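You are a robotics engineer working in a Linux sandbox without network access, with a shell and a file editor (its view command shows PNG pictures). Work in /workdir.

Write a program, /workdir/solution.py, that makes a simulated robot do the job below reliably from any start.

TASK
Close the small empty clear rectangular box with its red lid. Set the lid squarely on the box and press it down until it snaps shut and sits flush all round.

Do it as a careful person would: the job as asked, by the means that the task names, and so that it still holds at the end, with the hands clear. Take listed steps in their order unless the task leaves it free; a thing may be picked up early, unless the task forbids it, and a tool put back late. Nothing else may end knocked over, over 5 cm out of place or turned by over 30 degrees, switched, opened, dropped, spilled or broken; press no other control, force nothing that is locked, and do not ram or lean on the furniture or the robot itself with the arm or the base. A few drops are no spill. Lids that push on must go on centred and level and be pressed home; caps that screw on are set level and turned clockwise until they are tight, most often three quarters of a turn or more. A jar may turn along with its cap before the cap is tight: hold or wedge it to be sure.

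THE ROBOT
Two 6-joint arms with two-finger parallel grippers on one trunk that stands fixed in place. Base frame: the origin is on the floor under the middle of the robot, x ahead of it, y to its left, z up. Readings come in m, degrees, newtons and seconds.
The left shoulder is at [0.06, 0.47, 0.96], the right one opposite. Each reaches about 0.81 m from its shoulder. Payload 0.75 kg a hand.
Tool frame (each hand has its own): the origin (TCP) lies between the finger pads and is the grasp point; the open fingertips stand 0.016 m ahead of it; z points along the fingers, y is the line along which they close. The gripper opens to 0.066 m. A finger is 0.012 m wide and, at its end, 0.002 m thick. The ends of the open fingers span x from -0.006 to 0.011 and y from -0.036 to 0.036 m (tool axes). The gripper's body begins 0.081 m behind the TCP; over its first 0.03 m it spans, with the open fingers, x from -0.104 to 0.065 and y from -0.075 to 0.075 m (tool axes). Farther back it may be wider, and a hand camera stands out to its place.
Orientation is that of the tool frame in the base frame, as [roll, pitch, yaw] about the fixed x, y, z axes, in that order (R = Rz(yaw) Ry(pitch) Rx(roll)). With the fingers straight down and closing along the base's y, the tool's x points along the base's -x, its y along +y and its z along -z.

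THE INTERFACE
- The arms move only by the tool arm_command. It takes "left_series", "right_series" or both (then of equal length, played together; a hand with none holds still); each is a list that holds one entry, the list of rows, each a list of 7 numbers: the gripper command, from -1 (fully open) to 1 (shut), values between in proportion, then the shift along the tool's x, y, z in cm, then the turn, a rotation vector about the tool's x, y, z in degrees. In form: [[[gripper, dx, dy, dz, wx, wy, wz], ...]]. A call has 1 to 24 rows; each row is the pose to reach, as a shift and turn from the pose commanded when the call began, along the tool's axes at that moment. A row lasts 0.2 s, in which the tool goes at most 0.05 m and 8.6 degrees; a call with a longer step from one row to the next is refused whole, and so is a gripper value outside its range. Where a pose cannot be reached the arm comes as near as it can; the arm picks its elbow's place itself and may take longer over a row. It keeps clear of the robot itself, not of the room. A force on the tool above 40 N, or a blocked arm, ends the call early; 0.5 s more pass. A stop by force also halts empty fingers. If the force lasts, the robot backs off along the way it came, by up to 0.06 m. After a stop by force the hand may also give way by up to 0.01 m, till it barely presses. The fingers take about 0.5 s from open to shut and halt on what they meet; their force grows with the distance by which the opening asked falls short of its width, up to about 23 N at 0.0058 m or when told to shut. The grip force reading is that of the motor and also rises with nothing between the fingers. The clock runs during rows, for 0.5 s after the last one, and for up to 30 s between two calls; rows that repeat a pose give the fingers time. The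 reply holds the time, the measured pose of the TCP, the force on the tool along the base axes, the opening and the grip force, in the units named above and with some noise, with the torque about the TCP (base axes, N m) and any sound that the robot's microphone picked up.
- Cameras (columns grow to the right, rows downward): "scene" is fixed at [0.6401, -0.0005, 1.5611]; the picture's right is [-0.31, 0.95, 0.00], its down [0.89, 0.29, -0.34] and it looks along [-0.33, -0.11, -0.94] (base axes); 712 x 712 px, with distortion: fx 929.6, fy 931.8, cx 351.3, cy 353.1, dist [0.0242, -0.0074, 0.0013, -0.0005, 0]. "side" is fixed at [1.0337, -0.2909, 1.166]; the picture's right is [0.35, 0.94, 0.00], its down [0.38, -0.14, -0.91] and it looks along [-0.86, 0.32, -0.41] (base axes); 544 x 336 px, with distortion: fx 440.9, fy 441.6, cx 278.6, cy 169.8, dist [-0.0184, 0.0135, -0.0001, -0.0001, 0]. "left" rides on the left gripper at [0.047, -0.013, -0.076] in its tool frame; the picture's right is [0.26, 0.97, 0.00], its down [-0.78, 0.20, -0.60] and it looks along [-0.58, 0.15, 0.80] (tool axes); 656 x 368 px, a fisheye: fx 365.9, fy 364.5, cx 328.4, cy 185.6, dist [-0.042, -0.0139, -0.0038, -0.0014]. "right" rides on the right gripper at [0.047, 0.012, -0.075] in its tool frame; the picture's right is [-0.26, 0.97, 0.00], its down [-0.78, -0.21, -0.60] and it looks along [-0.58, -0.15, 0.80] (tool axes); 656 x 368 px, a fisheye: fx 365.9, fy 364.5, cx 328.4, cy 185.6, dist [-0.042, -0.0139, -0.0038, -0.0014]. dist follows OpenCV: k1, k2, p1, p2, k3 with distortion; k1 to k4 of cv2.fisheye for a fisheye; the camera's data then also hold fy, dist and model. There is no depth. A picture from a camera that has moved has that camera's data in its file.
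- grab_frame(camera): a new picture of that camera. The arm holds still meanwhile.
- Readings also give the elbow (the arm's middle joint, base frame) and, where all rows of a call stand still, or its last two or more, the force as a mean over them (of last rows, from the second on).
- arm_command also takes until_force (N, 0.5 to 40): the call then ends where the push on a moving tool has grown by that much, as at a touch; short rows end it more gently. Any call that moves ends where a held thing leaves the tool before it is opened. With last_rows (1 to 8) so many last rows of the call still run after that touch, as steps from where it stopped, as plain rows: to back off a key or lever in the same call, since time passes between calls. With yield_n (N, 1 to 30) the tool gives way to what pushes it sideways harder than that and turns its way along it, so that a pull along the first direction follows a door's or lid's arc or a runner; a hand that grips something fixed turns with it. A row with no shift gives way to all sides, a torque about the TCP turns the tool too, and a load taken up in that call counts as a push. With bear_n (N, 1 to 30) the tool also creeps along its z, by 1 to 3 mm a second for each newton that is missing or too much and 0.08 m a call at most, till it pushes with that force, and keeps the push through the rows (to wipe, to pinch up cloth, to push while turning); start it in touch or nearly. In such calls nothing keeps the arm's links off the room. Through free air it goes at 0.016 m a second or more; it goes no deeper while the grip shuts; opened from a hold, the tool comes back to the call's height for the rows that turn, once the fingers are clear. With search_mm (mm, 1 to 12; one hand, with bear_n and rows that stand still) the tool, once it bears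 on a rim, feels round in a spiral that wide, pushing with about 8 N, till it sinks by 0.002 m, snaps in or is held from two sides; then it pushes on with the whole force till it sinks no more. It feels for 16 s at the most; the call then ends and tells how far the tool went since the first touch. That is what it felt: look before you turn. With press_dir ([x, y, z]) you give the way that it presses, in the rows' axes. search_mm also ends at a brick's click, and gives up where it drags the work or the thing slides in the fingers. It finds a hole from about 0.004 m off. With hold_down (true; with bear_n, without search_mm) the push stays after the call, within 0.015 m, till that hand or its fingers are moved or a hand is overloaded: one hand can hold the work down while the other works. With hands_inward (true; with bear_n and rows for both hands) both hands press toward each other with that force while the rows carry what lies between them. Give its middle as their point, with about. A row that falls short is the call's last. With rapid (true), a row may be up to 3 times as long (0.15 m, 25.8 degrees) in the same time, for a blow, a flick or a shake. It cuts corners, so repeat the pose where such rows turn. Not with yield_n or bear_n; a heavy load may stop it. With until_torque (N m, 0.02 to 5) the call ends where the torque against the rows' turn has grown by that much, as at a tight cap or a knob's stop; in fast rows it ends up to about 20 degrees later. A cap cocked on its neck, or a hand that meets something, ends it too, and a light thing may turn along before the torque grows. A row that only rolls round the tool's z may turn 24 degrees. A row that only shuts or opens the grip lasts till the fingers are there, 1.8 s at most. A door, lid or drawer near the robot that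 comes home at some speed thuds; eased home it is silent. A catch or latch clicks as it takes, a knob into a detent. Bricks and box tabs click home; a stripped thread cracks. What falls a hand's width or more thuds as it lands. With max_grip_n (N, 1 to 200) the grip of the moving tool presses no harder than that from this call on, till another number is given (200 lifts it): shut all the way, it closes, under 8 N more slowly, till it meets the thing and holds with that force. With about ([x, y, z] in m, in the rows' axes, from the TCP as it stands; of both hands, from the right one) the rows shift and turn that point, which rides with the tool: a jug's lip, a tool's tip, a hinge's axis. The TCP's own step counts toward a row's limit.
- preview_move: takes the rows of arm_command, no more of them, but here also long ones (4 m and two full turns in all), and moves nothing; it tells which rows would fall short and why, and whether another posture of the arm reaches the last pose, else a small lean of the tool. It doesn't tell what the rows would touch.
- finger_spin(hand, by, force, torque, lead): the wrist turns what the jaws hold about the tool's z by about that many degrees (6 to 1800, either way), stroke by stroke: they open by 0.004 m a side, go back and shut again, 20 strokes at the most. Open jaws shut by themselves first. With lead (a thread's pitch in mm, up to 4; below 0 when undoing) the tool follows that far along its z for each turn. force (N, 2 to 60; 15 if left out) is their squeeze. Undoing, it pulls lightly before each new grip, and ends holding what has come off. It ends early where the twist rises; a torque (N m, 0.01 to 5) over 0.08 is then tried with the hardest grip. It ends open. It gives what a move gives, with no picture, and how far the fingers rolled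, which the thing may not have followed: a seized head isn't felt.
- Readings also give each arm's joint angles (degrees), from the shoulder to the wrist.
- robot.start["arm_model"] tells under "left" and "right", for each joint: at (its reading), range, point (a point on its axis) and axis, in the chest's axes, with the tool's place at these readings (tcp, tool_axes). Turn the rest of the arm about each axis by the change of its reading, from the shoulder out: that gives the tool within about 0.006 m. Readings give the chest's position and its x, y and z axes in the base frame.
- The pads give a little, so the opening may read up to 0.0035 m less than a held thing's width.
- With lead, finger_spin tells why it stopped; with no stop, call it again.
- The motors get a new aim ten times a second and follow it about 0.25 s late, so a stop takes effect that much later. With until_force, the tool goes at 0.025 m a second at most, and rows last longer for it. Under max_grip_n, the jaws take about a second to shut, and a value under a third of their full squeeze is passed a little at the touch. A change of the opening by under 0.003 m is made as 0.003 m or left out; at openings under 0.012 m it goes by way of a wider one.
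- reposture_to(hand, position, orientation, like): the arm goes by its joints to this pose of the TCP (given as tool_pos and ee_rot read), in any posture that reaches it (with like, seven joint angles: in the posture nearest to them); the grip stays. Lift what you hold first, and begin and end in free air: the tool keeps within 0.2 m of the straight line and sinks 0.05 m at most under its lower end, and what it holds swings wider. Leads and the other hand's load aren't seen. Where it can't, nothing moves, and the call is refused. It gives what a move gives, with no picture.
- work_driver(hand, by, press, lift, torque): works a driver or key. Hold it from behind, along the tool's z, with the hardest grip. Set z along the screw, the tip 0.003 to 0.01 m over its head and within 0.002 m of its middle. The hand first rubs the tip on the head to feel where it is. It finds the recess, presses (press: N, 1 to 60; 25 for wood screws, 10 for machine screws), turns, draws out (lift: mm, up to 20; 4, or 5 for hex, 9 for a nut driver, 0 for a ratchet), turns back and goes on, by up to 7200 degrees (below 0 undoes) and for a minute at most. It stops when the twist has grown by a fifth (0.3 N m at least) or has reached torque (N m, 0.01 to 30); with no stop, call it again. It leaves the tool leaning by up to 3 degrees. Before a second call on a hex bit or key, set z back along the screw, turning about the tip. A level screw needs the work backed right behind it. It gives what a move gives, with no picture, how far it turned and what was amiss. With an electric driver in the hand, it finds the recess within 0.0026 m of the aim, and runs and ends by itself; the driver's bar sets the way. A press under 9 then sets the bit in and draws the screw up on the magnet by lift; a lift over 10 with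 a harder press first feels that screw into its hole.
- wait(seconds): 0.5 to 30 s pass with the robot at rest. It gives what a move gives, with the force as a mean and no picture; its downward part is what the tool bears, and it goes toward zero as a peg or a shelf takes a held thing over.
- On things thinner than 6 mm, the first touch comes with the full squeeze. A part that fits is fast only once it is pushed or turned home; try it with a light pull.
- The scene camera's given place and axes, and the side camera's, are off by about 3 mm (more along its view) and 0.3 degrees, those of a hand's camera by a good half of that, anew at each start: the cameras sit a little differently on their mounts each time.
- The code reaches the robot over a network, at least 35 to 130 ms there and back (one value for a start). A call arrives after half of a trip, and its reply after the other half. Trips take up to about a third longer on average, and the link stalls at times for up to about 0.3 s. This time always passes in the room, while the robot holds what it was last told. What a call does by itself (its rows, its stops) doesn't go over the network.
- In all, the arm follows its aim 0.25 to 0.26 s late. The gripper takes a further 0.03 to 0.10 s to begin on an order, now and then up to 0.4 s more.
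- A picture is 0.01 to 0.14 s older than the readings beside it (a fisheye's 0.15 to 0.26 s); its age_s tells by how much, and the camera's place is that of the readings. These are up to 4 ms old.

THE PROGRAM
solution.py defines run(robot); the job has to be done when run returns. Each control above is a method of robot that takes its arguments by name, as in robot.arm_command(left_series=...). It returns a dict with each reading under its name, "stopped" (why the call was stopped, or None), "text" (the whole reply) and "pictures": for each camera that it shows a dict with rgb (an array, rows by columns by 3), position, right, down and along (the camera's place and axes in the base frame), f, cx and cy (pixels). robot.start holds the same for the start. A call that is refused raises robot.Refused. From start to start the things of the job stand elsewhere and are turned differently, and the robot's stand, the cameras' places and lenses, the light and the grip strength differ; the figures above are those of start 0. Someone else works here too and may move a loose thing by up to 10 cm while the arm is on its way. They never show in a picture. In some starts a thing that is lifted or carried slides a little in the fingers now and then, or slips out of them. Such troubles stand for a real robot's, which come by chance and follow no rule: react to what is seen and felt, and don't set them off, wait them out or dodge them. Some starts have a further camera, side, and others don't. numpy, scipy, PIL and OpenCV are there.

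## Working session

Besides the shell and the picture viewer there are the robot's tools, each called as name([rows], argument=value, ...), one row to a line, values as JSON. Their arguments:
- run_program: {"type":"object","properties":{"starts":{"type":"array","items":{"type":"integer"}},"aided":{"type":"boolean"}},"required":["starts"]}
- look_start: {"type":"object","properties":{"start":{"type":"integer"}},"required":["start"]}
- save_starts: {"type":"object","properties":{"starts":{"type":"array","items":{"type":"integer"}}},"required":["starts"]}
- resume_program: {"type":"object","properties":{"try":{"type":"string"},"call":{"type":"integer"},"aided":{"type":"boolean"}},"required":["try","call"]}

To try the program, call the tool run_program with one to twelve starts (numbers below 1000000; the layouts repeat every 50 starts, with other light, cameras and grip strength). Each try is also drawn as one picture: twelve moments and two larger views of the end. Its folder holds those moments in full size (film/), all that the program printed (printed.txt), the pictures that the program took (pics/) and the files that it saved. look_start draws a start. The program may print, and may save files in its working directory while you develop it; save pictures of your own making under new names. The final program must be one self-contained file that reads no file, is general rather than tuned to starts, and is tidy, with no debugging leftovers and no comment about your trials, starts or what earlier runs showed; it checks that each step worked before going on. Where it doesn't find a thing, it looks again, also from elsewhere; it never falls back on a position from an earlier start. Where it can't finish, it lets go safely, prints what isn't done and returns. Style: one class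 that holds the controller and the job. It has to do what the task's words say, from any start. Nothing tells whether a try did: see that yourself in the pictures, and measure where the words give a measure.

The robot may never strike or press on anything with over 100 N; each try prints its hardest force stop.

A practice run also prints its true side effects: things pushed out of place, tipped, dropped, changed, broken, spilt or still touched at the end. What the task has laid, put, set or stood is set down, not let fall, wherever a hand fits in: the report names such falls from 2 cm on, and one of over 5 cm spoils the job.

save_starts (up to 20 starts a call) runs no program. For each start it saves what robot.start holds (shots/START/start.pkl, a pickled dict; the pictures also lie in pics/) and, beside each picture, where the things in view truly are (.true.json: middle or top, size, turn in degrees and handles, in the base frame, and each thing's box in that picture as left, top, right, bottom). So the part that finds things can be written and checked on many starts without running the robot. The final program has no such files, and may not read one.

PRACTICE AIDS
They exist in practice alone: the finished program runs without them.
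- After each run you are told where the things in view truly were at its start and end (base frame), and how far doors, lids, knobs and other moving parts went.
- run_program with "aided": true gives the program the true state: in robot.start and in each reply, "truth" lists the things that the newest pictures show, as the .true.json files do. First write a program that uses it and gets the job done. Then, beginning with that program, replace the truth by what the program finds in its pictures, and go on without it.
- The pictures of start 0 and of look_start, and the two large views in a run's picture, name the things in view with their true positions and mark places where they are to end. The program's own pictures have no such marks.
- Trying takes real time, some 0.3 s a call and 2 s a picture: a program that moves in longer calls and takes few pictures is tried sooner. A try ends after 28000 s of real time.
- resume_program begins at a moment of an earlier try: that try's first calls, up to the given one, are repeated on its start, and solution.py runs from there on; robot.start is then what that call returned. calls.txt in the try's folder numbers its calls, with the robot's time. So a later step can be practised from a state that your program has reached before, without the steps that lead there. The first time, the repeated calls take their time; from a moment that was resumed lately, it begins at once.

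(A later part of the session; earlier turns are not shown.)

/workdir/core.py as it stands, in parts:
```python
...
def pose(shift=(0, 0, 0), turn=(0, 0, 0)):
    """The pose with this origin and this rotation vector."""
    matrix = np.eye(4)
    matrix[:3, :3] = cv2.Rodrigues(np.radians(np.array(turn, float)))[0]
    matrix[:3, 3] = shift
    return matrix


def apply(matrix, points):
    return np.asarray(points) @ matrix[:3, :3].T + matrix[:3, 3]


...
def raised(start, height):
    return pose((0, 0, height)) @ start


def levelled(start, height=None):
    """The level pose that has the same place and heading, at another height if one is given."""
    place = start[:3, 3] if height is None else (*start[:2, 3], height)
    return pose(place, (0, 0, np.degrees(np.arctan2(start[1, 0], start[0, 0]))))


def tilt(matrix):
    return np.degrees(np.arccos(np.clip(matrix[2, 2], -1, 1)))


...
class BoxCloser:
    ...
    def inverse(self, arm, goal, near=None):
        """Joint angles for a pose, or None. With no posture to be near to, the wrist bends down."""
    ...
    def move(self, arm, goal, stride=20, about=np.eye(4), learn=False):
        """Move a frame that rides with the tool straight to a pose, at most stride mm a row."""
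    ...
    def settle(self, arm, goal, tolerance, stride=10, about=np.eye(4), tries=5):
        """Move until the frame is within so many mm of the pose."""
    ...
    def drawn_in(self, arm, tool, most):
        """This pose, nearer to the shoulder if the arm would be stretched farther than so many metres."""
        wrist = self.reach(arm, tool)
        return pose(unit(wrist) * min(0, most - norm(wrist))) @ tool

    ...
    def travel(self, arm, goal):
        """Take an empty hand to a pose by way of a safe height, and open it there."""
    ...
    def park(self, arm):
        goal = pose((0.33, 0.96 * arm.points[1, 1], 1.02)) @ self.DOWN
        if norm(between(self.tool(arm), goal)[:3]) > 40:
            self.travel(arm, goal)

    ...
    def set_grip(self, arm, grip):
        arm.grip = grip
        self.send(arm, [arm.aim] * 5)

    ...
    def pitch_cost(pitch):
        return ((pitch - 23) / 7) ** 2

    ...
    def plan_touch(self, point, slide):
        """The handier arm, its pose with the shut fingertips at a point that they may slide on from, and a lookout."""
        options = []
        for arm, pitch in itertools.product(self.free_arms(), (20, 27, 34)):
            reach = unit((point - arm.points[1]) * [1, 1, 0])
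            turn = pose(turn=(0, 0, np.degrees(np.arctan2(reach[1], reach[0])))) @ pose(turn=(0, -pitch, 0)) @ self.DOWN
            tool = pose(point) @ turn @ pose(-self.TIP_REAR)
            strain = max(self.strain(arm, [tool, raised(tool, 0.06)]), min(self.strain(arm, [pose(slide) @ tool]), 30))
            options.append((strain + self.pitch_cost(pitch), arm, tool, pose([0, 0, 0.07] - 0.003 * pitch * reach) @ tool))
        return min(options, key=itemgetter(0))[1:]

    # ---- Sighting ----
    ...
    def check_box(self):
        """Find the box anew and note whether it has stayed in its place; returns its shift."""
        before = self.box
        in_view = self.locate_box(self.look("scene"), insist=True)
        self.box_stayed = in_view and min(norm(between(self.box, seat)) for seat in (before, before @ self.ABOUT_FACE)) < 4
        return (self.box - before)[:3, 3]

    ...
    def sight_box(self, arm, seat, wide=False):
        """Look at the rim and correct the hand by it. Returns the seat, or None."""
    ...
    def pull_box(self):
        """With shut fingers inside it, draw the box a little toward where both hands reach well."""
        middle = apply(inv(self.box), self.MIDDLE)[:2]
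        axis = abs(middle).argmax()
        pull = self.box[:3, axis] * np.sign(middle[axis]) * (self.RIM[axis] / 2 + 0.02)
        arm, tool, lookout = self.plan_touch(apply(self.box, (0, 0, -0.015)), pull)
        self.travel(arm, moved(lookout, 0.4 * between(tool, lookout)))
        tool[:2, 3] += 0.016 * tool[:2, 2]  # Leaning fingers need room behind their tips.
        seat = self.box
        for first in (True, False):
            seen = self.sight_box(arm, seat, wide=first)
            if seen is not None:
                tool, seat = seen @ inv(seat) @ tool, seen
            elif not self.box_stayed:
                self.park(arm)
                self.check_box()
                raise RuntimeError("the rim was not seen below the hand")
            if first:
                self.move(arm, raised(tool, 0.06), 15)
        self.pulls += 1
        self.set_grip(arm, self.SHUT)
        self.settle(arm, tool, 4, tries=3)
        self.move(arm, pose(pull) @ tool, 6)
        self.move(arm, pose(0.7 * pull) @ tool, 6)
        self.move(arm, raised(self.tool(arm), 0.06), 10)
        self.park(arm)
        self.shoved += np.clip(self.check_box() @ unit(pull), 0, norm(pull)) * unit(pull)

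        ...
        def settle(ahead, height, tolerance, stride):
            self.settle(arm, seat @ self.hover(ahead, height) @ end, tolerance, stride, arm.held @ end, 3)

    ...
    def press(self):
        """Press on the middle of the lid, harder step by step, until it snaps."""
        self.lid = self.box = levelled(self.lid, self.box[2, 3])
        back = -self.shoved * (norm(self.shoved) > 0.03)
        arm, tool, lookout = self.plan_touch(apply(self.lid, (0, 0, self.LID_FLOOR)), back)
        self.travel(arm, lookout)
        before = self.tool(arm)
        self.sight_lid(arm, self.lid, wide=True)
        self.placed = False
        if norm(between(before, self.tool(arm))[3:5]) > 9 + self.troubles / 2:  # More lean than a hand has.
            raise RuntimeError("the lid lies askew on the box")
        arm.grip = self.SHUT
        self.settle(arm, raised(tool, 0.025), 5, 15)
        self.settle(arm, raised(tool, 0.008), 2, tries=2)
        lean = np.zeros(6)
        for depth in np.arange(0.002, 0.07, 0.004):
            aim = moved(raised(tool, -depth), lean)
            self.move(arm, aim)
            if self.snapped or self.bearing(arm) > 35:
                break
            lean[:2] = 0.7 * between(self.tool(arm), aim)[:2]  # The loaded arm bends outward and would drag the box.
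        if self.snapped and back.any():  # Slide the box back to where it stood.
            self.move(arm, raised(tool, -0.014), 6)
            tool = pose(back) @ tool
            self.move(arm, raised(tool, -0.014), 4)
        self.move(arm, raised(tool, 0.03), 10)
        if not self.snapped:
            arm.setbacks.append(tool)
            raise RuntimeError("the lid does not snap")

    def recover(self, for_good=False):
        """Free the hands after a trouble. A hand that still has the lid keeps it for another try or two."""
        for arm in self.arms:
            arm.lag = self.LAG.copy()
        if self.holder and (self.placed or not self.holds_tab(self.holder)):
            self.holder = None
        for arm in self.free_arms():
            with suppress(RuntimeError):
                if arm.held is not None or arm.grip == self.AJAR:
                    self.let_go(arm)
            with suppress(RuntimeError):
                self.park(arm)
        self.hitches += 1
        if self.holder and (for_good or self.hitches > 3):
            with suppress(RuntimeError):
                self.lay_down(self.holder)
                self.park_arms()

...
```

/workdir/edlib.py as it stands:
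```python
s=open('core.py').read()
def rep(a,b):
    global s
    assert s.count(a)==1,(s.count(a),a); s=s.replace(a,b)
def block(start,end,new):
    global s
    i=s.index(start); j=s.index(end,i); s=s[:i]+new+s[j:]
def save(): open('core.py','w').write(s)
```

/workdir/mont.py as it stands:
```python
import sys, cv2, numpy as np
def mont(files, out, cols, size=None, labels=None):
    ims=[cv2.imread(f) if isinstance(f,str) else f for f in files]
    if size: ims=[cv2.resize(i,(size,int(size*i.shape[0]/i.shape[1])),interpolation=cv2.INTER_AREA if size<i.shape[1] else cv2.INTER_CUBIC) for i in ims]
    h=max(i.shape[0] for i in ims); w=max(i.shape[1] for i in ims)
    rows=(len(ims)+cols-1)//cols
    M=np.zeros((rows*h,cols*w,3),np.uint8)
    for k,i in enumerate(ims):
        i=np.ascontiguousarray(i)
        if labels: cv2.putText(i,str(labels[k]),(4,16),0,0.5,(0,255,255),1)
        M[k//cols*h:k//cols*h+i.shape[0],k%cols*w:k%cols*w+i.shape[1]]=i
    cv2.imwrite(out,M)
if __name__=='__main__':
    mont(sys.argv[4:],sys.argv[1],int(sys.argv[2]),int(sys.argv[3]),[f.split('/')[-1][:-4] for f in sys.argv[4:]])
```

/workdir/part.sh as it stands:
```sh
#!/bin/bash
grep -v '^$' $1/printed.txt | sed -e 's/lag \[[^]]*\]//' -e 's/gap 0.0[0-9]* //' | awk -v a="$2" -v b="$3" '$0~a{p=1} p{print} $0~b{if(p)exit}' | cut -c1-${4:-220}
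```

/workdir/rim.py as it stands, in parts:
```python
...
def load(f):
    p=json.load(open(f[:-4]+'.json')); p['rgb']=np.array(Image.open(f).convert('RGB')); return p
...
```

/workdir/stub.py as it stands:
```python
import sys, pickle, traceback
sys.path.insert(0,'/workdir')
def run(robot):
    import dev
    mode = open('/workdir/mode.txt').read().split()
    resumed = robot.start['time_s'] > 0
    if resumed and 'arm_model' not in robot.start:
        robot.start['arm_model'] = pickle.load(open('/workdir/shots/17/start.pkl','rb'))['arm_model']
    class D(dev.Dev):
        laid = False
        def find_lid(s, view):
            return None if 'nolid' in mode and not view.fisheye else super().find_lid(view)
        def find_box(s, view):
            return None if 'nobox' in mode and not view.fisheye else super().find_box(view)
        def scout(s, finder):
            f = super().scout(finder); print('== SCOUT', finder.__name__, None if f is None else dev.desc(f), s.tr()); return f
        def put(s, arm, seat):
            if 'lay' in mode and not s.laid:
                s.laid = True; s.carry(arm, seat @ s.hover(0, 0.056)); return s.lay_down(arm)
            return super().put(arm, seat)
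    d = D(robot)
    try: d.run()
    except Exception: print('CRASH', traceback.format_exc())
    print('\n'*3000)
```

View /workdir/runs/066_start91/film.png

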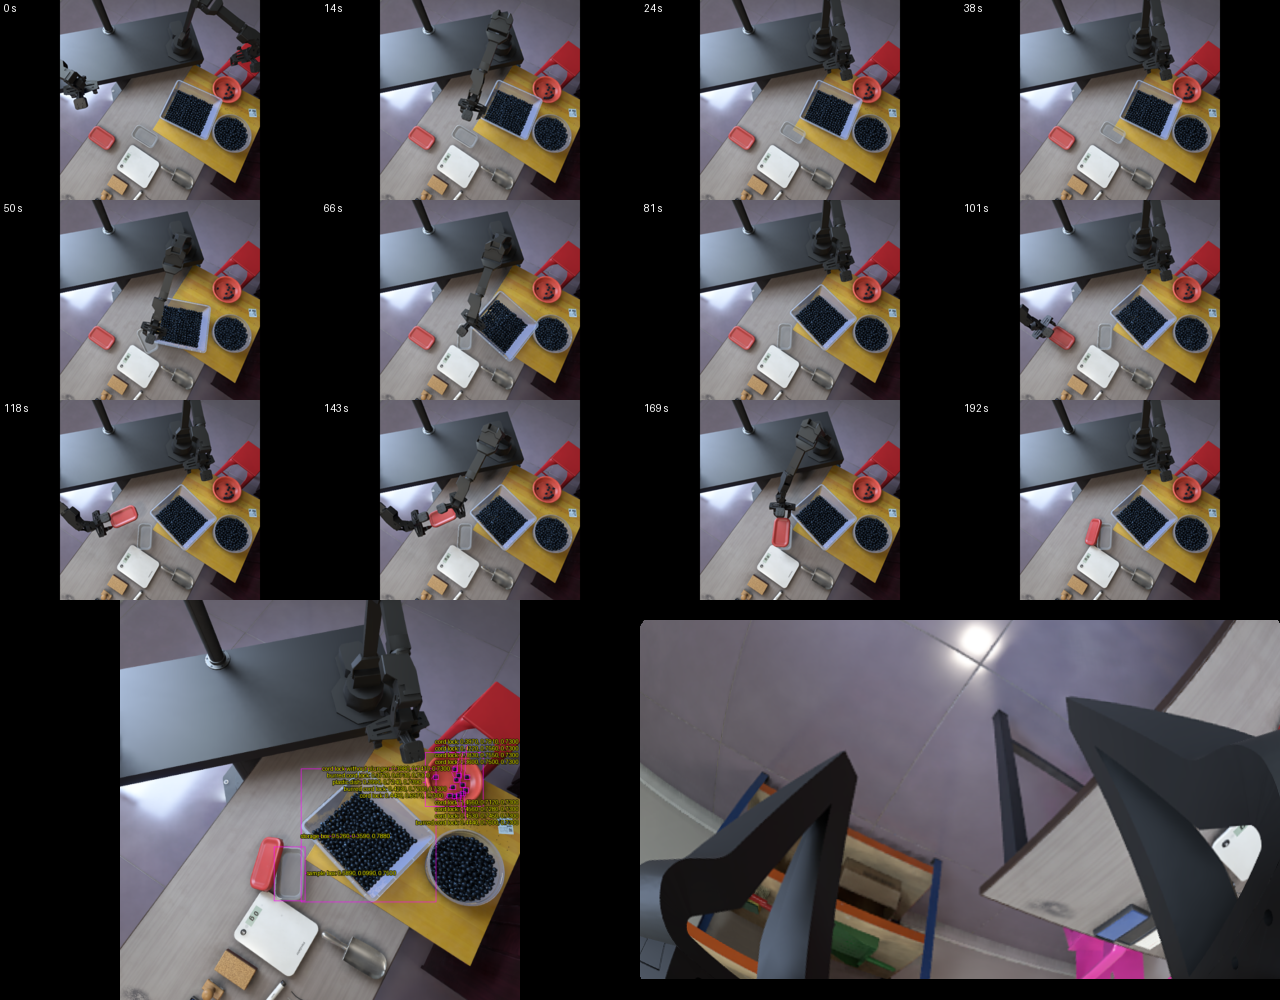

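```bash
cd /workdir && grep -v '^$' runs/066_start91/printed.txt | sed -e 's/lag \[[^]]*\]//' -e 's/gap 0.0[0-9]* //' -e 's/ lid \[.*//' | grep -v 'lid scene' | awk '/== take/{exit} {print}' | cut -c1-200 | head -150
```

```text
== survey call 0 t 0.0
    1 r err [-0.5 -0.4  0.6  1.1 -0.6 -0.2] q [  3. -17. 115.   1.  81.   3.] F [13.2, 2.3, 5.1]   box [0.588, 0.098, 0.75] -134.0 t0
    2 l err [-0.3  0.1  1.   0.7 -0.6 -0.1] q [  5. -17. 115.  -1.  81.   4.] F [13.1, 0.5, 2.7]   box [0.588, 0.098, 0.75] -134.0 t0
  box [0.5927 0.0972 0.7684] rpy [ 0.  -0.  45.7]
== pick call 3 t 6.6
  plan inf 1.9 s
== pull_box call 3 t 6.6
    4 l err [ -0.5   4.9 -11.1   1.4   0.5   0.1] q [35. 23. 90. -1. 42.  1.] F [-12.0, 8.7, 1.0]   box [0.588, 0.098, 0.75] -134.0 t0
    5 l err [-1.2  4.5 -9.   1.7  0.4 -0.1] q [35. 28. 94. -2. 32.  1.] F [2.3, -0.6, 5.4]   box [0.588, 0.098, 0.75] -134.0 t0
     cal left [-0.6  1.  -0.2  2.7  0.2 -1.7] rest [-2.2  2.8  2.7  0.9  0.3  0.1]
  PULLFIT True True 0.74 [-8.3 -0.9 12.   1.1 -2.4  2.3] [-8.3 -0.9  0.   0.   0.   2.3]  box [0.588, 0.098, 0.75] -134.0 t0
    7 l err [ -0.4   6.  -13.4   1.7   0.6   0.1] q [37. 52. 57. -8. 45.  8.] F [-19.4, 15.5, 1.8]   box [0.576, 0.153, 0.75] -133.0 t0
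  PULLFIT False False 0.22 [ 1.8  0.9 -7.3  1.   0.4 -1. ] None  box [0.576, 0.153, 0.75] -133.0 t0
    9 l err [ -0.1   3.3 -15.9   1.6   0.6  -0. ] q [37. 43. 57. -8. 55.  7.] F [3.2, -2.4, -8.5]   box [0.576, 0.153, 0.75] -133.0 t0
    10 l err [-0.5  0.5  2.2  0.8 -0.7  0.1] q [  5. -17. 115.  -1.  81.   5.] F [12.2, -2.9, 1.9]   box [0.576, 0.153, 0.75] -133.0 t0
  box [0.5809 0.1521 0.7697] rpy [ 0.  -0.  46.5]
  CHECK [-11.8  54.8   0. ] False  box [0.576, 0.153, 0.75] -133.0 t0
Trouble: the rim was not seen below the hand
== recover call 11 t 24.0
== survey call 11 t 24.0
  box [0.5807 0.152  0.7686] rpy [ 0.  -0.  46.5]
== pick call 12 t 24.0
  plan inf 2.9 s
== pull_box call 12 t 24.0
    13 l err [-2.1  3.6 -7.1  1.4  0.4  0.1] q [ 32.  15. 101.  -2.  38.   1.] F [-10.9, 8.1, 1.6]   box [0.576, 0.153, 0.75] -133.0 t0
    14 l err [-0.2  5.5 -7.7  1.4  0.3 -0. ] q [ 31.  22. 105.  -2.  27.   1.] F [1.2, -1.6, 5.7]   box [0.576, 0.153, 0.75] -133.0 t0
  PULLFIT True False 0.62 [  9.5 -22.6 -18.5  -3.7   0.9  -4.7] None  box [0.576, 0.153, 0.75] -133.0 t0
    16 l err [ 0.3  4.8 -6.8  1.4 -0.1  0.3] q [ 31.  15. 100.  -3.  39.   2.] F [0.9, 0.2, -9.3]   box [0.576, 0.153, 0.75] -133.0 t0
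    17 l err [-1.4 -0.5  0.8  0.7 -1.  -0.2] q [  5. -17. 115.  -1.  81.   5.] F [12.9, -2.5, 1.6]   box [0.576, 0.153, 0.75] -133.0 t0
  box [0.5811 0.1521 0.7703] rpy [ 0.  -0.  46.5]
  CHECK [0.3 0.1 0. ] True  box [0.576, 0.153, 0.75] -133.0 t0
Trouble: the rim was not seen below the hand
== recover call 18 t 38.0
== survey call 18 t 38.0
  box [0.5806 0.1519 0.7675] rpy [ 0.  -0.  46.5]
== pick call 19 t 38.0
  plan inf 2.9 s
== pull_box call 19 t 38.0
    20 l err [-1.5  3.4 -8.   1.4  0.3  0.2] q [ 32.  16. 101.  -2.  38.   1.] F [-10.1, 7.7, -0.1]   box [0.576, 0.153, 0.75] -133.0 t0
    21 l err [-2.   4.2 -9.3  1.3  0.5  0.2] q [ 32.  22. 105.  -2.  27.   2.] F [3.6, -3.0, 4.1]   box [0.576, 0.153, 0.75] -133.0 t0
     cal left [ 0.6 -1.4 -1.5 -2.6  3.3  1.7] rest [-2.2 -3.7 -3.5 -1.   0.5 -0.1]
  PULLFIT True True 0.65 [  8.  -19.  -16.2  -2.8   1.1  -4. ] [  8.8 -19.5   0.    0.    0.   -3.2]  box [0.576, 0.153, 0.75] -133.0 t0
    23 l err [ 3.2 11.9 -4.7  1.1  0.2  1.6] q [30. 51. 65.  4. 37. -6.] F [-17.7, 12.5, 10.3]   box [0.611, 0.111, 0.75] -166.0 t0
  PULLFIT False False 0.13 [ 3.7 -4.8  0.8 -0.5  0.3  0.3] None  box [0.611, 0.111, 0.75] -166.0 t0
   !! 26 stopped in row 6 (left hand): the force on the tool passed its limit at 44 N (the readings are from after the stop); the commanded pose is now the measured one
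    26 l err [17.4  9.8 57.1  4.6 -5.8 -5.9] q [ 30.  51.  64.   1.  34. -12.] F [-8.6, 4.1, 1.1]  
Trouble: the left arm was stopped: stopped in row 6 (left hand): the force on the tool passed its limit at 44 N (the readings are from after the stop); the commanded pose is now the measured one
== recover call 26 t 54.0
   !! 27 stopped in row 5 (left hand): the force on the tool passed its limit at 40 N (the readings are from after the stop); the commanded pose is now the measured one
    27 l err [  -6.7    4.6 -102.3    3.7    3.1   -2.8] q [ 30.  49.  61.   1.  44. -15.] F [5.1, -3.2, 2.0]   box [0.589, 0.099, 0.75] 165.0 t0
== survey call 27 t 55.6
   !! 28 stopped in row 4 (left hand): the force on the tool passed its limit at 40 N (the readings are from after the stop); the commanded pose is now the measured one
    28 l err [  -6.     0.4 -101.8    3.4    2.9   -2. ] q [ 31.  49.  61.  -0.  49. -16.] F [7.3, -7.5, 2.9]   box [0.589, 0.099, 0.75] 165.0 t0
Trouble: the left arm was stopped: stopped in row 4 (left hand): the force on the tool passed its limit at 40 N (the readings are from after the stop); the commanded pose is now the measured one
== recover call 28 t 56.9
   !! 29 stopped in row 4 (left hand): the force on the tool passed its limit at 40 N (the readings are from after the stop); the commanded pose is now the measured one
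    29 l err [   1.7   -1.3 -101.6    1.6    1.4   -1.7] q [ 31.  49.  61.  -0.  51. -18.] F [4.2, -2.0, 1.5]   box [0.589, 0.099, 0.75] 165.0 t0
== survey call 29 t 58.1
   !! 30 stopped in row 4 (left hand): the force on the tool passed its limit at 40 N (the readings are from after the stop); the commanded pose is now the measured one
    30 l err [  -2.1   -1.2 -102.4    2.7    2.4   -1.9] q [ 31.  49.  60.  -1.  55. -20.] F [5.8, -4.3, -0.5]   box [0.589, 0.099, 0.75] 165.0 t0
Trouble: the left arm was stopped: stopped in row 4 (left hand): the force on the tool passed its limit at 40 N (the readings are from after the stop); the commanded pose is now the measured one
== recover call 30 t 59.6
   !! 31 stopped in row 4 (left hand): the force on the tool passed its limit at 40 N (the readings are from after the stop); the commanded pose is now the measured one
    31 l err [  -1.6   -2.4 -102.5    2.     2.4   -1.8] q [ 31.  48.  60.  -1.  58. -21.] F [5.4, -5.3, 0.4]   box [0.589, 0.099, 0.75] 165.0 t0
== survey call 31 t 60.9
   !! 32 stopped in row 4 (left hand): the force on the tool passed its limit at 40 N (the readings are from after the stop); the commanded pose is now the measured one
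    32 l err [   1.    -3.2 -101.7    1.6    1.7   -1.3] q [ 32.  48.  61.  -1.  61. -22.] F [7.0, -6.6, 0.9]   box [0.589, 0.099, 0.75] 165.0 t0
Trouble: the left arm was stopped: stopped in row 4 (left hand): the force on the tool passed its limit at 40 N (the readings are from after the stop); the commanded pose is now the measured one
== recover call 32 t 62.2
   !! 33 stopped in row 5 (left hand): the force on the tool passed its limit at 40 N (the readings are from after the stop); the commanded pose is now the measured one
    33 l err [ -2.7  -1.  -93.8   2.2   3.3  -1.1] q [ 32.  47.  60.  -1.  66. -23.] F [4.6, -3.7, 0.7]   box [0.589, 0.099, 0.75] 165.0 t0
== survey call 33 t 63.6
   !! 34 stopped in row 5 (left hand): the force on the tool passed its limit at 40 N (the readings are from after the stop); the commanded pose is now the measured one
    34 l err [  1.7  -6.  -86.    0.4   2.4   0.4] q [ 32.  47.  59.  -0.  69. -23.] F [1.4, -2.6, -1.9]   box [0.589, 0.099, 0.75] 165.0 t0
Trouble: the left arm was stopped: stopped in row 5 (left hand): the force on the tool passed its limit at 40 N (the readings are from after the stop); the commanded pose is now the measured one
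== recover call 34 t 65.0
   !! 35 stopped in row 4 (left hand): the force on the tool passed its limit at 40 N (the readings are from after the stop); the commanded pose is now the measured one
    35 l err [  1.4  -3.3 -79.9   1.5   2.5  -1.5] q [ 32.  46.  59.  -0.  73. -24.] F [5.1, -3.9, -0.9]   box [0.589, 0.099, 0.75] 165.0 t0
== survey call 35 t 66.3
   !! 36 stopped in row 4 (left hand): the force on the tool passed its limit at 40 N (the readings are from after the stop); the commanded pose is now the measured one
    36 l err [  1.2  -2.4 -71.2   1.6   2.9  -1. ] q [ 32.  46.  58.   0.  78. -25.] F [4.0, -3.3, -2.8]   box [0.589, 0.099, 0.75] 165.0 t0
Trouble: the left arm was stopped: stopped in row 4 (left hand): the force on the tool passed its limit at 40 N (the readings are from after the stop); the commanded pose is now the measured one
== recover call 36 t 67.6
   !! 37 stopped in row 5 (left hand): the force on the tool passed its limit at 40 N (the readings are from after the stop); the commanded pose is now the measured one
    37 l err [  1.9  -1.8 -60.7   1.1   2.9  -1.4] q [ 32.  45.  57.   1.  82. -27.] F [2.0, -3.1, -2.2]   box [0.589, 0.099, 0.75] 165.0 t0
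== survey call 37 t 69.0
   !! 38 stopped in row 5 (left hand): the force on the tool passed its limit at 40 N (the readings are from after the stop); the commanded pose is now the measured one
    38 l err [  0.9  -2.6 -55.    0.8   2.2  -1.6] q [ 32.  44.  58.   1.  85. -28.] F [4.8, -4.5, -1.1]   box [0.589, 0.099, 0.75] 165.0 t0
Trouble: the left arm was stopped: stopped in row 5 (left hand): the force on the tool passed its limit at 40 N (the readings are from after the stop); the commanded pose is now the measured one
== recover call 38 t 70.5
   !! 39 stopped in row 5 (left hand): the force on the tool passed its limit at 40 N (the readings are from after the stop); the commanded pose is now the measured one
    39 l err [ -1.3  -1.1 -44.4   1.2   3.4  -1.6] q [ 32.  44.  56.   2.  90. -30.] F [3.9, -3.1, -2.4]   box [0.589, 0.099, 0.75] 165.0 t0
== survey call 39 t 72.0
   !! 40 stopped in row 4 (left hand): the force on the tool passed its limit at 40 N (the readings are from after the stop); the commanded pose is now the measured one
    40 l err [  3.4  -5.  -39.2  -0.1   1.4  -0.8] q [ 32.  44.  57.   2.  91. -31.] F [-10.6, 5.2, -4.8]   box [0.589, 0.099, 0.75] 165.0 t0
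Trouble: the left arm was stopped: stopped in row 4 (left hand): the force on the tool passed its limit at 40 N (the readings are from after the stop); the commanded pose is now the measured one
== recover call 40 t 73.4
    41 l err [ -1.5   0.4 -30.9   1.    2.6  -1.7] q [ 32.  43.  57.   2.  95. -32.] F [26.7, -16.0, -22.9]   box [0.589, 0.099, 0.75] 165.0 t0
   !! 42 stopped in row 2 (left hand): the force on the tool passed its limit at 40 N (the readings are from after the stop); the commanded pose is now the measured one
    42 l err [ 143.9 -246.9 -112.8   -1.9   14.2  -62.8] q [ 32.  41.  58.   2.  95. -31.] F [-18.8, 12.2, -3.0]   box [0.589, 0.099, 0.75] 165.0 t0
== survey call 42 t 75.8
    43 l err [ 0.9 -1.9 -8.6  0.2  0.7 -0.5] q [ 32.  41.  55.   2.  98. -32.] F [0.3, -1.0, -7.9]   box [0.589, 0.099, 0.75] 165.0 t0
    44 l err [ 2.  -2.9  0.5 -0.6 -0.3 -0.9] q [  4. -16. 114.   1.  81.   3.] F [11.9, -1.6, 4.2]   box [0.589, 0.099, 0.75] 165.0 t0
  box [0.5853 0.0936 0.7224] rpy [ -0.    0.  164.1]
== pick call 45 t 80.8
  plan 4.3 right [ 0.5335 -0.1824  0.7195] rpy [ 0.   0.  44.9] 18 4.8 s
```

```bash
cd /workdir && for s in 41 141 191 241 291; do echo "#### $s"; grep -E 'Trouble|PULLFIT|CHECK|^== (pull|press|take)' runs/066_start$s/printed.txt | sed -e 's/ lid \[.*//' | cut -c1-170; done; ls shots | head -80 | tr '\n' ' '
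```

```text
#### 41
== pull_box call 3 t 6.6
  PULLFIT True False 0.64 [-4.9  1.4 15.9 -0.9 -1.9 -1.9] None  box [0.588, 0.098, 0.75] -134.0 t0
  CHECK [0. 0. 0.] True  box [0.588, 0.098, 0.75] -134.0 t0
Trouble: the rim was not seen below the hand
== pull_box call 10 t 20.8
  PULLFIT True True 0.62 [ 3.2  0.5 11.9 -1.9 -2.  -3.5] [-6.3  1.3  0.   0.   0.  -1.1]  box [0.588, 0.098, 0.75] -134.0 t0
  PULLFIT False False 0.54 [-1.3  4.   1.1  0.5  1.3 -0.3] None  box [0.588, 0.098, 0.75] -134.0 t0
  CHECK [-39.8 -28.5   0. ] False  box [0.548, 0.07, 0.75] -126.0 t0
== take call 26 t 54.5 right [ 0.5188 -0.1804  0.7199] rpy [ 0.   0.  45.3] 22 0.0 0.003
Trouble: the right arm was stopped: stopped in row 5 (right hand): the held thing left the tool; the commanded pose is now the measured one
== take call 49 t 90.3 right [ 0.5296 -0.1716  0.7322] rpy [ 0.   0.  44.8] 18 0.0 0.003
== press call 90 t 153.7
#### 141
== pull_box call 3 t 5.8
  PULLFIT True False 0.75 [ 3.  -4.3  4.2 -3.2 -3.3 -2.2] None  box [0.588, 0.098, 0.75] -134.0 t0
  CHECK [-0.  0.  0.] True  box [0.588, 0.098, 0.75] -134.0 t0
Trouble: the rim was not seen below the hand
== pull_box call 10 t 20.3
  PULLFIT True True 0.77 [ 2.7 -3.5  4.9 -3.  -3.1 -2.3] [ 2.7 -3.5  0.   0.   0.  -2.3]  box [0.588, 0.098, 0.75] -134.0 t0
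  PULLFIT False False 0.4 [ 1.5  3.4  7.2  2.8  4.  -0.9] None  box [0.588, 0.098, 0.75] -134.0 t0
  CHECK [-39.3 -25.6   0. ] False  box [0.548, 0.073, 0.75] -127.0 t0
== take call 26 t 54.6 right [ 0.5243 -0.174   0.7245] rpy [ 0.   0.  45.1] 22 0.0 0.003
Trouble: the right arm was stopped: stopped in row 6 (right hand): the held thing left the tool; the commanded pose is now the measured one
== take call 47 t 87.2 right [ 0.5315 -0.1687  0.7322] rpy [ 0.   0.  45.5] 22 0.0 0.003
== press call 94 t 161.1
#### 191
== pull_box call 3 t 7.1
  PULLFIT True False 0.62 [ -1.4   5.2 -12.5   7.3   3.6   1.3] None  box [0.588, 0.098, 0.75] -134.0 t0
  CHECK [-0.  0.  0.] True  box [0.588, 0.098, 0.75] -134.0 t0
Trouble: the rim was not seen below the hand
== pull_box call 10 t 22.6
  PULLFIT True True 0.76 [-1.5  3.7 -2.9 -3.1 -3.4 -1.6] [-1.5  3.7  0.   0.   0.  -1.7]  box [0.588, 0.098, 0.75] -134.0 t0
  PULLFIT False False 0.45 [-1.3 -4.7 -1.2  0.8  1.1 -1.2] None  box [0.588, 0.098, 0.75] -134.0 t0
  CHECK [-53.4 -27.2   0. ] False  box [0.534, 0.071, 0.75] -120.0 t0
== take call 26 t 57.5 right [ 0.5287 -0.1824  0.7318] rpy [ 0.   0.  44.4] 22 0.0 0.003
== press call 66 t 120.9
#### 241
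== pull_box call 3 t 6.2
  PULLFIT True False 0.62 [ 2.8  1.1 -4.  10.5  3.   3.8] None  box [0.588, 0.098, 0.75] -134.0 t0
  CHECK [-0.  0.  0.] True  box [0.588, 0.098, 0.75] -134.0 t0
Trouble: the rim was not seen below the hand
== pull_box call 10 t 20.6
  PULLFIT True False 0.59 [-1.4  2.1 -0.9 10.6  3.7  3.3] None  box [0.588, 0.098, 0.75] -134.0 t0
  PULLFIT False True 0.7 [ 1.8  1.7  6.9  1.6  1.9 -2.7] [ 1.8  1.7  0.   0.   0.  -2.7]  box [0.588, 0.098, 0.75] -134.0 t0
  CHECK [-29.2 -25.7   0. ] False  box [0.558, 0.073, 0.75] -129.0 t0
== take call 24 t 51.6 right [ 0.5293 -0.1748  0.7217] rpy [ 0.   0.  45.4] 22 0.0 0.003
== press call 67 t 118.7
#### 291
== pull_box call 3 t 6.3
  PULLFIT True False 0.72 [ 2.6  1.9  2.5 -3.4 -3.9 -1.6] None  box [0.588, 0.098, 0.75] -134.0 t0
  CHECK [0. 0. 0.] True  box [0.588, 0.098, 0.75] -134.0 t0
Trouble: the rim was not seen below the hand
== pull_box call 10 t 20.9
  PULLFIT True True 0.73 [ 2.8  1.4  2.  -3.1 -4.2 -1.2] [-11.9  23.1   0.    0.    0.   -0.5]  box [0.588, 0.098, 0.75] -134.0 t0
  PULLFIT False False 0.2 [-0.6  3.9  2.8 -0.1 -1.4  0. ] None  box [0.588, 0.098, 0.75] -134.0 t0
  CHECK [-17.3 -13.4   0. ] False  box [0.57, 0.085, 0.75] -129.0 t0
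== take call 24 t 52.1 right [ 0.5276 -0.181   0.726 ] rpy [ 0.  0. 45.] 26 0.0 0.003
== press call 63 t 116.2
0 1 10 107 11 114 12 125 128 13 14 15 157 16 164 17 175 178 18 19 2 20 207 21 22 228 23 24 25 26 27 28 29 3 30 31 32 33 34 35 36 37 38 39 4 40 41 42 43 44 45 46 47 48 49 5 50 51 52 53 54 55 56 57 58 59 6 60 61 62 63 64 65 66 67 68 69 7 70 71 
```

```bash
cd /workdir && grep -E '^    (2[1-9]|3[0-9]|4[0-4]) l err' runs/066_start91/printed.txt | grep -oE '^    [0-9]+|gap [0-9.]+' | paste - - | tr '\n' ';'; echo; ls runs/066_start91/pics | head -40 | tr '\n' ' '; python3 mont.py /tmp/v.png 2 640 $(ls runs/066_start91/pics/*_left.png | sed -n 2,7p)
```

```text
    21	gap 0.0659;    23	gap 0.0659;    26	gap 0.0107;    27	gap 0.0036;    28	gap 0.0036;    29	gap 0.0036;    30	gap 0.0036;    31	gap 0.0036;    32	gap 0.0036;    33	gap 0.0036;    34	gap 0.0036;    35	gap 0.0036;    36	gap 0.0038;    37	gap 0.0038;    38	gap 0.0038;    39	gap 0.004;    40	gap 0.004;    41	gap 0.0042;    42	gap 0.0227;    43	gap 0.0659;    44	gap 0.0659;
000_left.json 000_left.png 000_right.json 000_right.png 000_scene.json 000_scene.png 000_side.json 000_side.png 004_scene.json 004_scene.png 008_left.json 008_left.png 010_left.json 010_left.png 014_scene.json 014_scene.png 015_scene.json 015_scene.png 019_left.json 019_left.png 023_scene.json 023_scene.png 024_scene.json 024_scene.png 028_left.json 028_left.png 031_left.json 031_left.png 057_scene.json 057_scene.png 061_right.json 061_right.png 065_right.json 065_right.png 068_right.json 068_right.png 074_right.json 074_right.png 077_right.json 077_right.png 
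```

View /tmp/v.png

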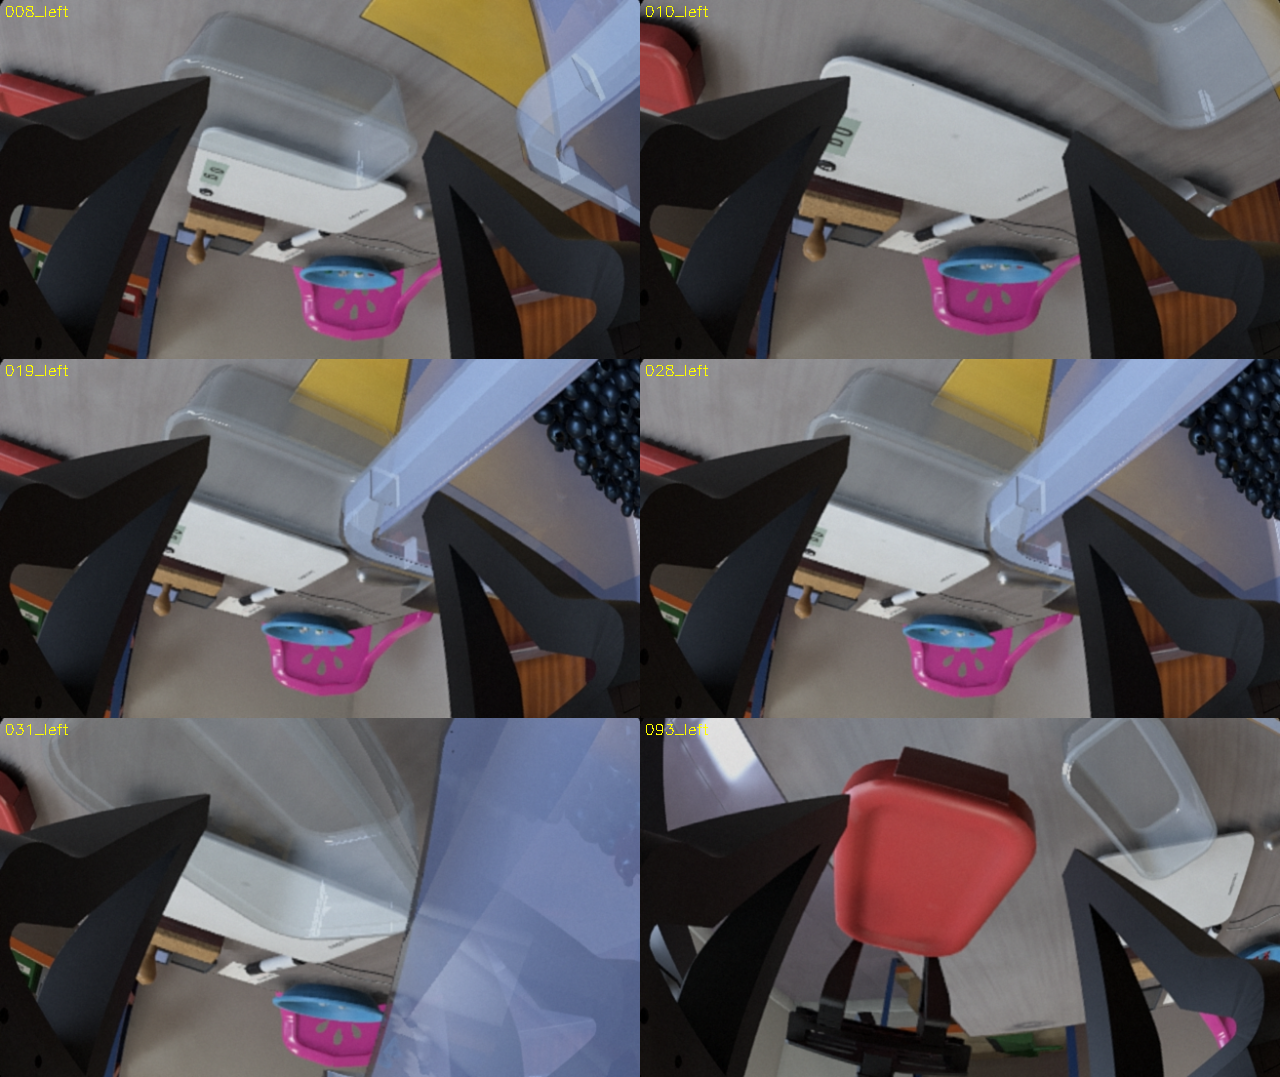

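```bash
cd /workdir && cp core.py core_v13.py && cat > e5.py <<'EOF'
from edlib import *
rep('''        """The handier arm, its pose with the shut fingertips at a point that they may slide on from, and a lookout."""
''','''        """The handier arm, and its pose with the shut fingertips at a point that they are to slide on from."""
''')
rep('''            options.append((strain + self.pitch_cost(pitch), arm, tool, pose([0, 0, 0.07] - 0.003 * pitch * reach) @ tool))
        return min(options, key=itemgetter(0))[1:]
''','''            options.append((strain + self.pitch_cost(pitch), arm, tool))
        return min(options, key=itemgetter(0))[1:]

    def lookout(self, arm, tool, height):
        """A pose for looking down on the place of this one, with the hand upright and so clear of the things around."""
        behind = levelled(tool @ self.DOWN) @ pose((-0.6 * height, 0, height), (0, -10, 0)) @ self.DOWN
        return self.drawn_in(arm, behind, 0.57)
''')
block('''        arm, tool, lookout = self.plan_touch(apply(self.box, (0, 0, -0.015)), pull)''','''        self.move(arm, pose(pull) @ tool, 6)''','''        arm, tool = self.plan_touch(apply(self.box, (0, 0, -0.015)), pull)
        tool[:2, 3] += 0.016 * tool[:2, 2]  # Leaning fingers need room behind their tips.
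        self.travel(arm, self.lookout(arm, tool, 0.16))
        seat = self.box
        for first in (True, False):
            seen = self.sight_box(arm, seat, wide=first)
            if seen is not None:
                tool, seat = seen @ inv(seat) @ tool, seen
            elif not self.box_stayed:
                self.park(arm)
                self.check_box()
                raise RuntimeError("the rim was not seen below the hand")
            if first:
                self.move(arm, self.lookout(arm, tool, 0.08), 15)
        self.pulls += 1
        self.set_grip(arm, self.SHUT)
        self.settle(arm, raised(tool, 0.05), 4, 15, tries=2)
        self.settle(arm, tool, 4, tries=3)
''')
rep('''        arm, tool, lookout = self.plan_touch(apply(self.lid, (0, 0, self.LID_FLOOR)), back)
        self.travel(arm, lookout)
''','''        arm, tool = self.plan_touch(apply(self.lid, (0, 0, self.LID_FLOOR)), back)
        self.travel(arm, pose((*(-0.178 * tool[:2, 2]), 0.07)) @ tool)
''')
rep('''                if arm.held is not None or arm.grip == self.AJAR:
''','''                if arm.held is not None or 0.0015 < self.reading[arm.name + "_finger_gap"] < 0.064:
''')
save()
EOF
python3 e5.py && python3 - <<'EOF'
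import pickle, numpy as np
from core import *
from types import SimpleNamespace
st=pickle.load(open('shots/41/start.pkl','rb'))
b=BoxCloser(SimpleNamespace(start=st))
b.table=0.72
for x,y,yaw in ((0.588,0.098,46),(0.576,0.153,47),(0.336,0.082,-12),(0.62,0.06,46)):
    b.box=pose((x,y,0.772),(0,0,yaw))
    middle = apply(inv(b.box), b.MIDDLE)[:2]; axis = abs(middle).argmax()
    pull = b.box[:3, axis] * np.sign(middle[axis]) * (b.RIM[axis] / 2 + 0.02)
    arm,tool=b.plan_touch(apply(b.box,(0,0,-0.015)),pull)
    tool[:2, 3] += 0.016 * tool[:2, 2]
    print(arm.name,180-tilt(tool),np.round(tool[:3,3],3),None if b.inverse(arm,tool) is None else np.round(b.inverse(arm,tool)), np.round(pull,3))
    for h in (0.16,0.08):
        l=b.lookout(arm,tool,h); q=b.inverse(arm,l); print('  ',np.round(l[:3,3],3),round(180-tilt(l)),None if q is None else np.round(q), 'back',np.round(norm((l-b.box)[:2,3]),3))
EOF
cp stub.py solution.py
```

```text
left 27.0 [0.595 0.093 0.775] [35. 58. 54.  0. 41. -0.] [-0.068 -0.071 -0.   ]
   [0.516 0.149 0.935] 10 [35. 36. 60.  0. 73. -0.] back 0.088
   [0.548 0.126 0.854] 10 [35. 50. 51.  0. 69. -0.] back 0.049
left 19.99999999999997 [0.583 0.149 0.775] [32. 53. 63.  0. 44. -0.] [-0.067 -0.072 -0.   ]
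   [0.501 0.199 0.935] 10 [32. 27. 75.  0. 67. -0.] back 0.088
   [0.542 0.174 0.855] 10 [32. 42. 65.  0. 62. -0.] back 0.04
left 19.99999999999997 [0.341 0.075 0.775] [ 55.  32. 104.   0.  23.  -0.] [ 0.096 -0.02   0.   ]
   [0.285 0.153 0.935] 10 [ 55.   4. 110.   0.  56.  -0.] back 0.088
   [0.313 0.114 0.855] 10 [ 55.  19. 105.   0.  45.  -0.] back 0.04
left 34.00000000000003 [0.626 0.056 0.775] [36. 68. 37.  0. 41. -0.] [-0.068 -0.071 -0.   ]
   [0.528 0.127 0.928] 10 [36. 42. 51.  0. 77. -0.] back 0.114
   [0.543 0.117 0.847] 10 [36. 51. 51.  0. 68. -0.] back 0.096
```

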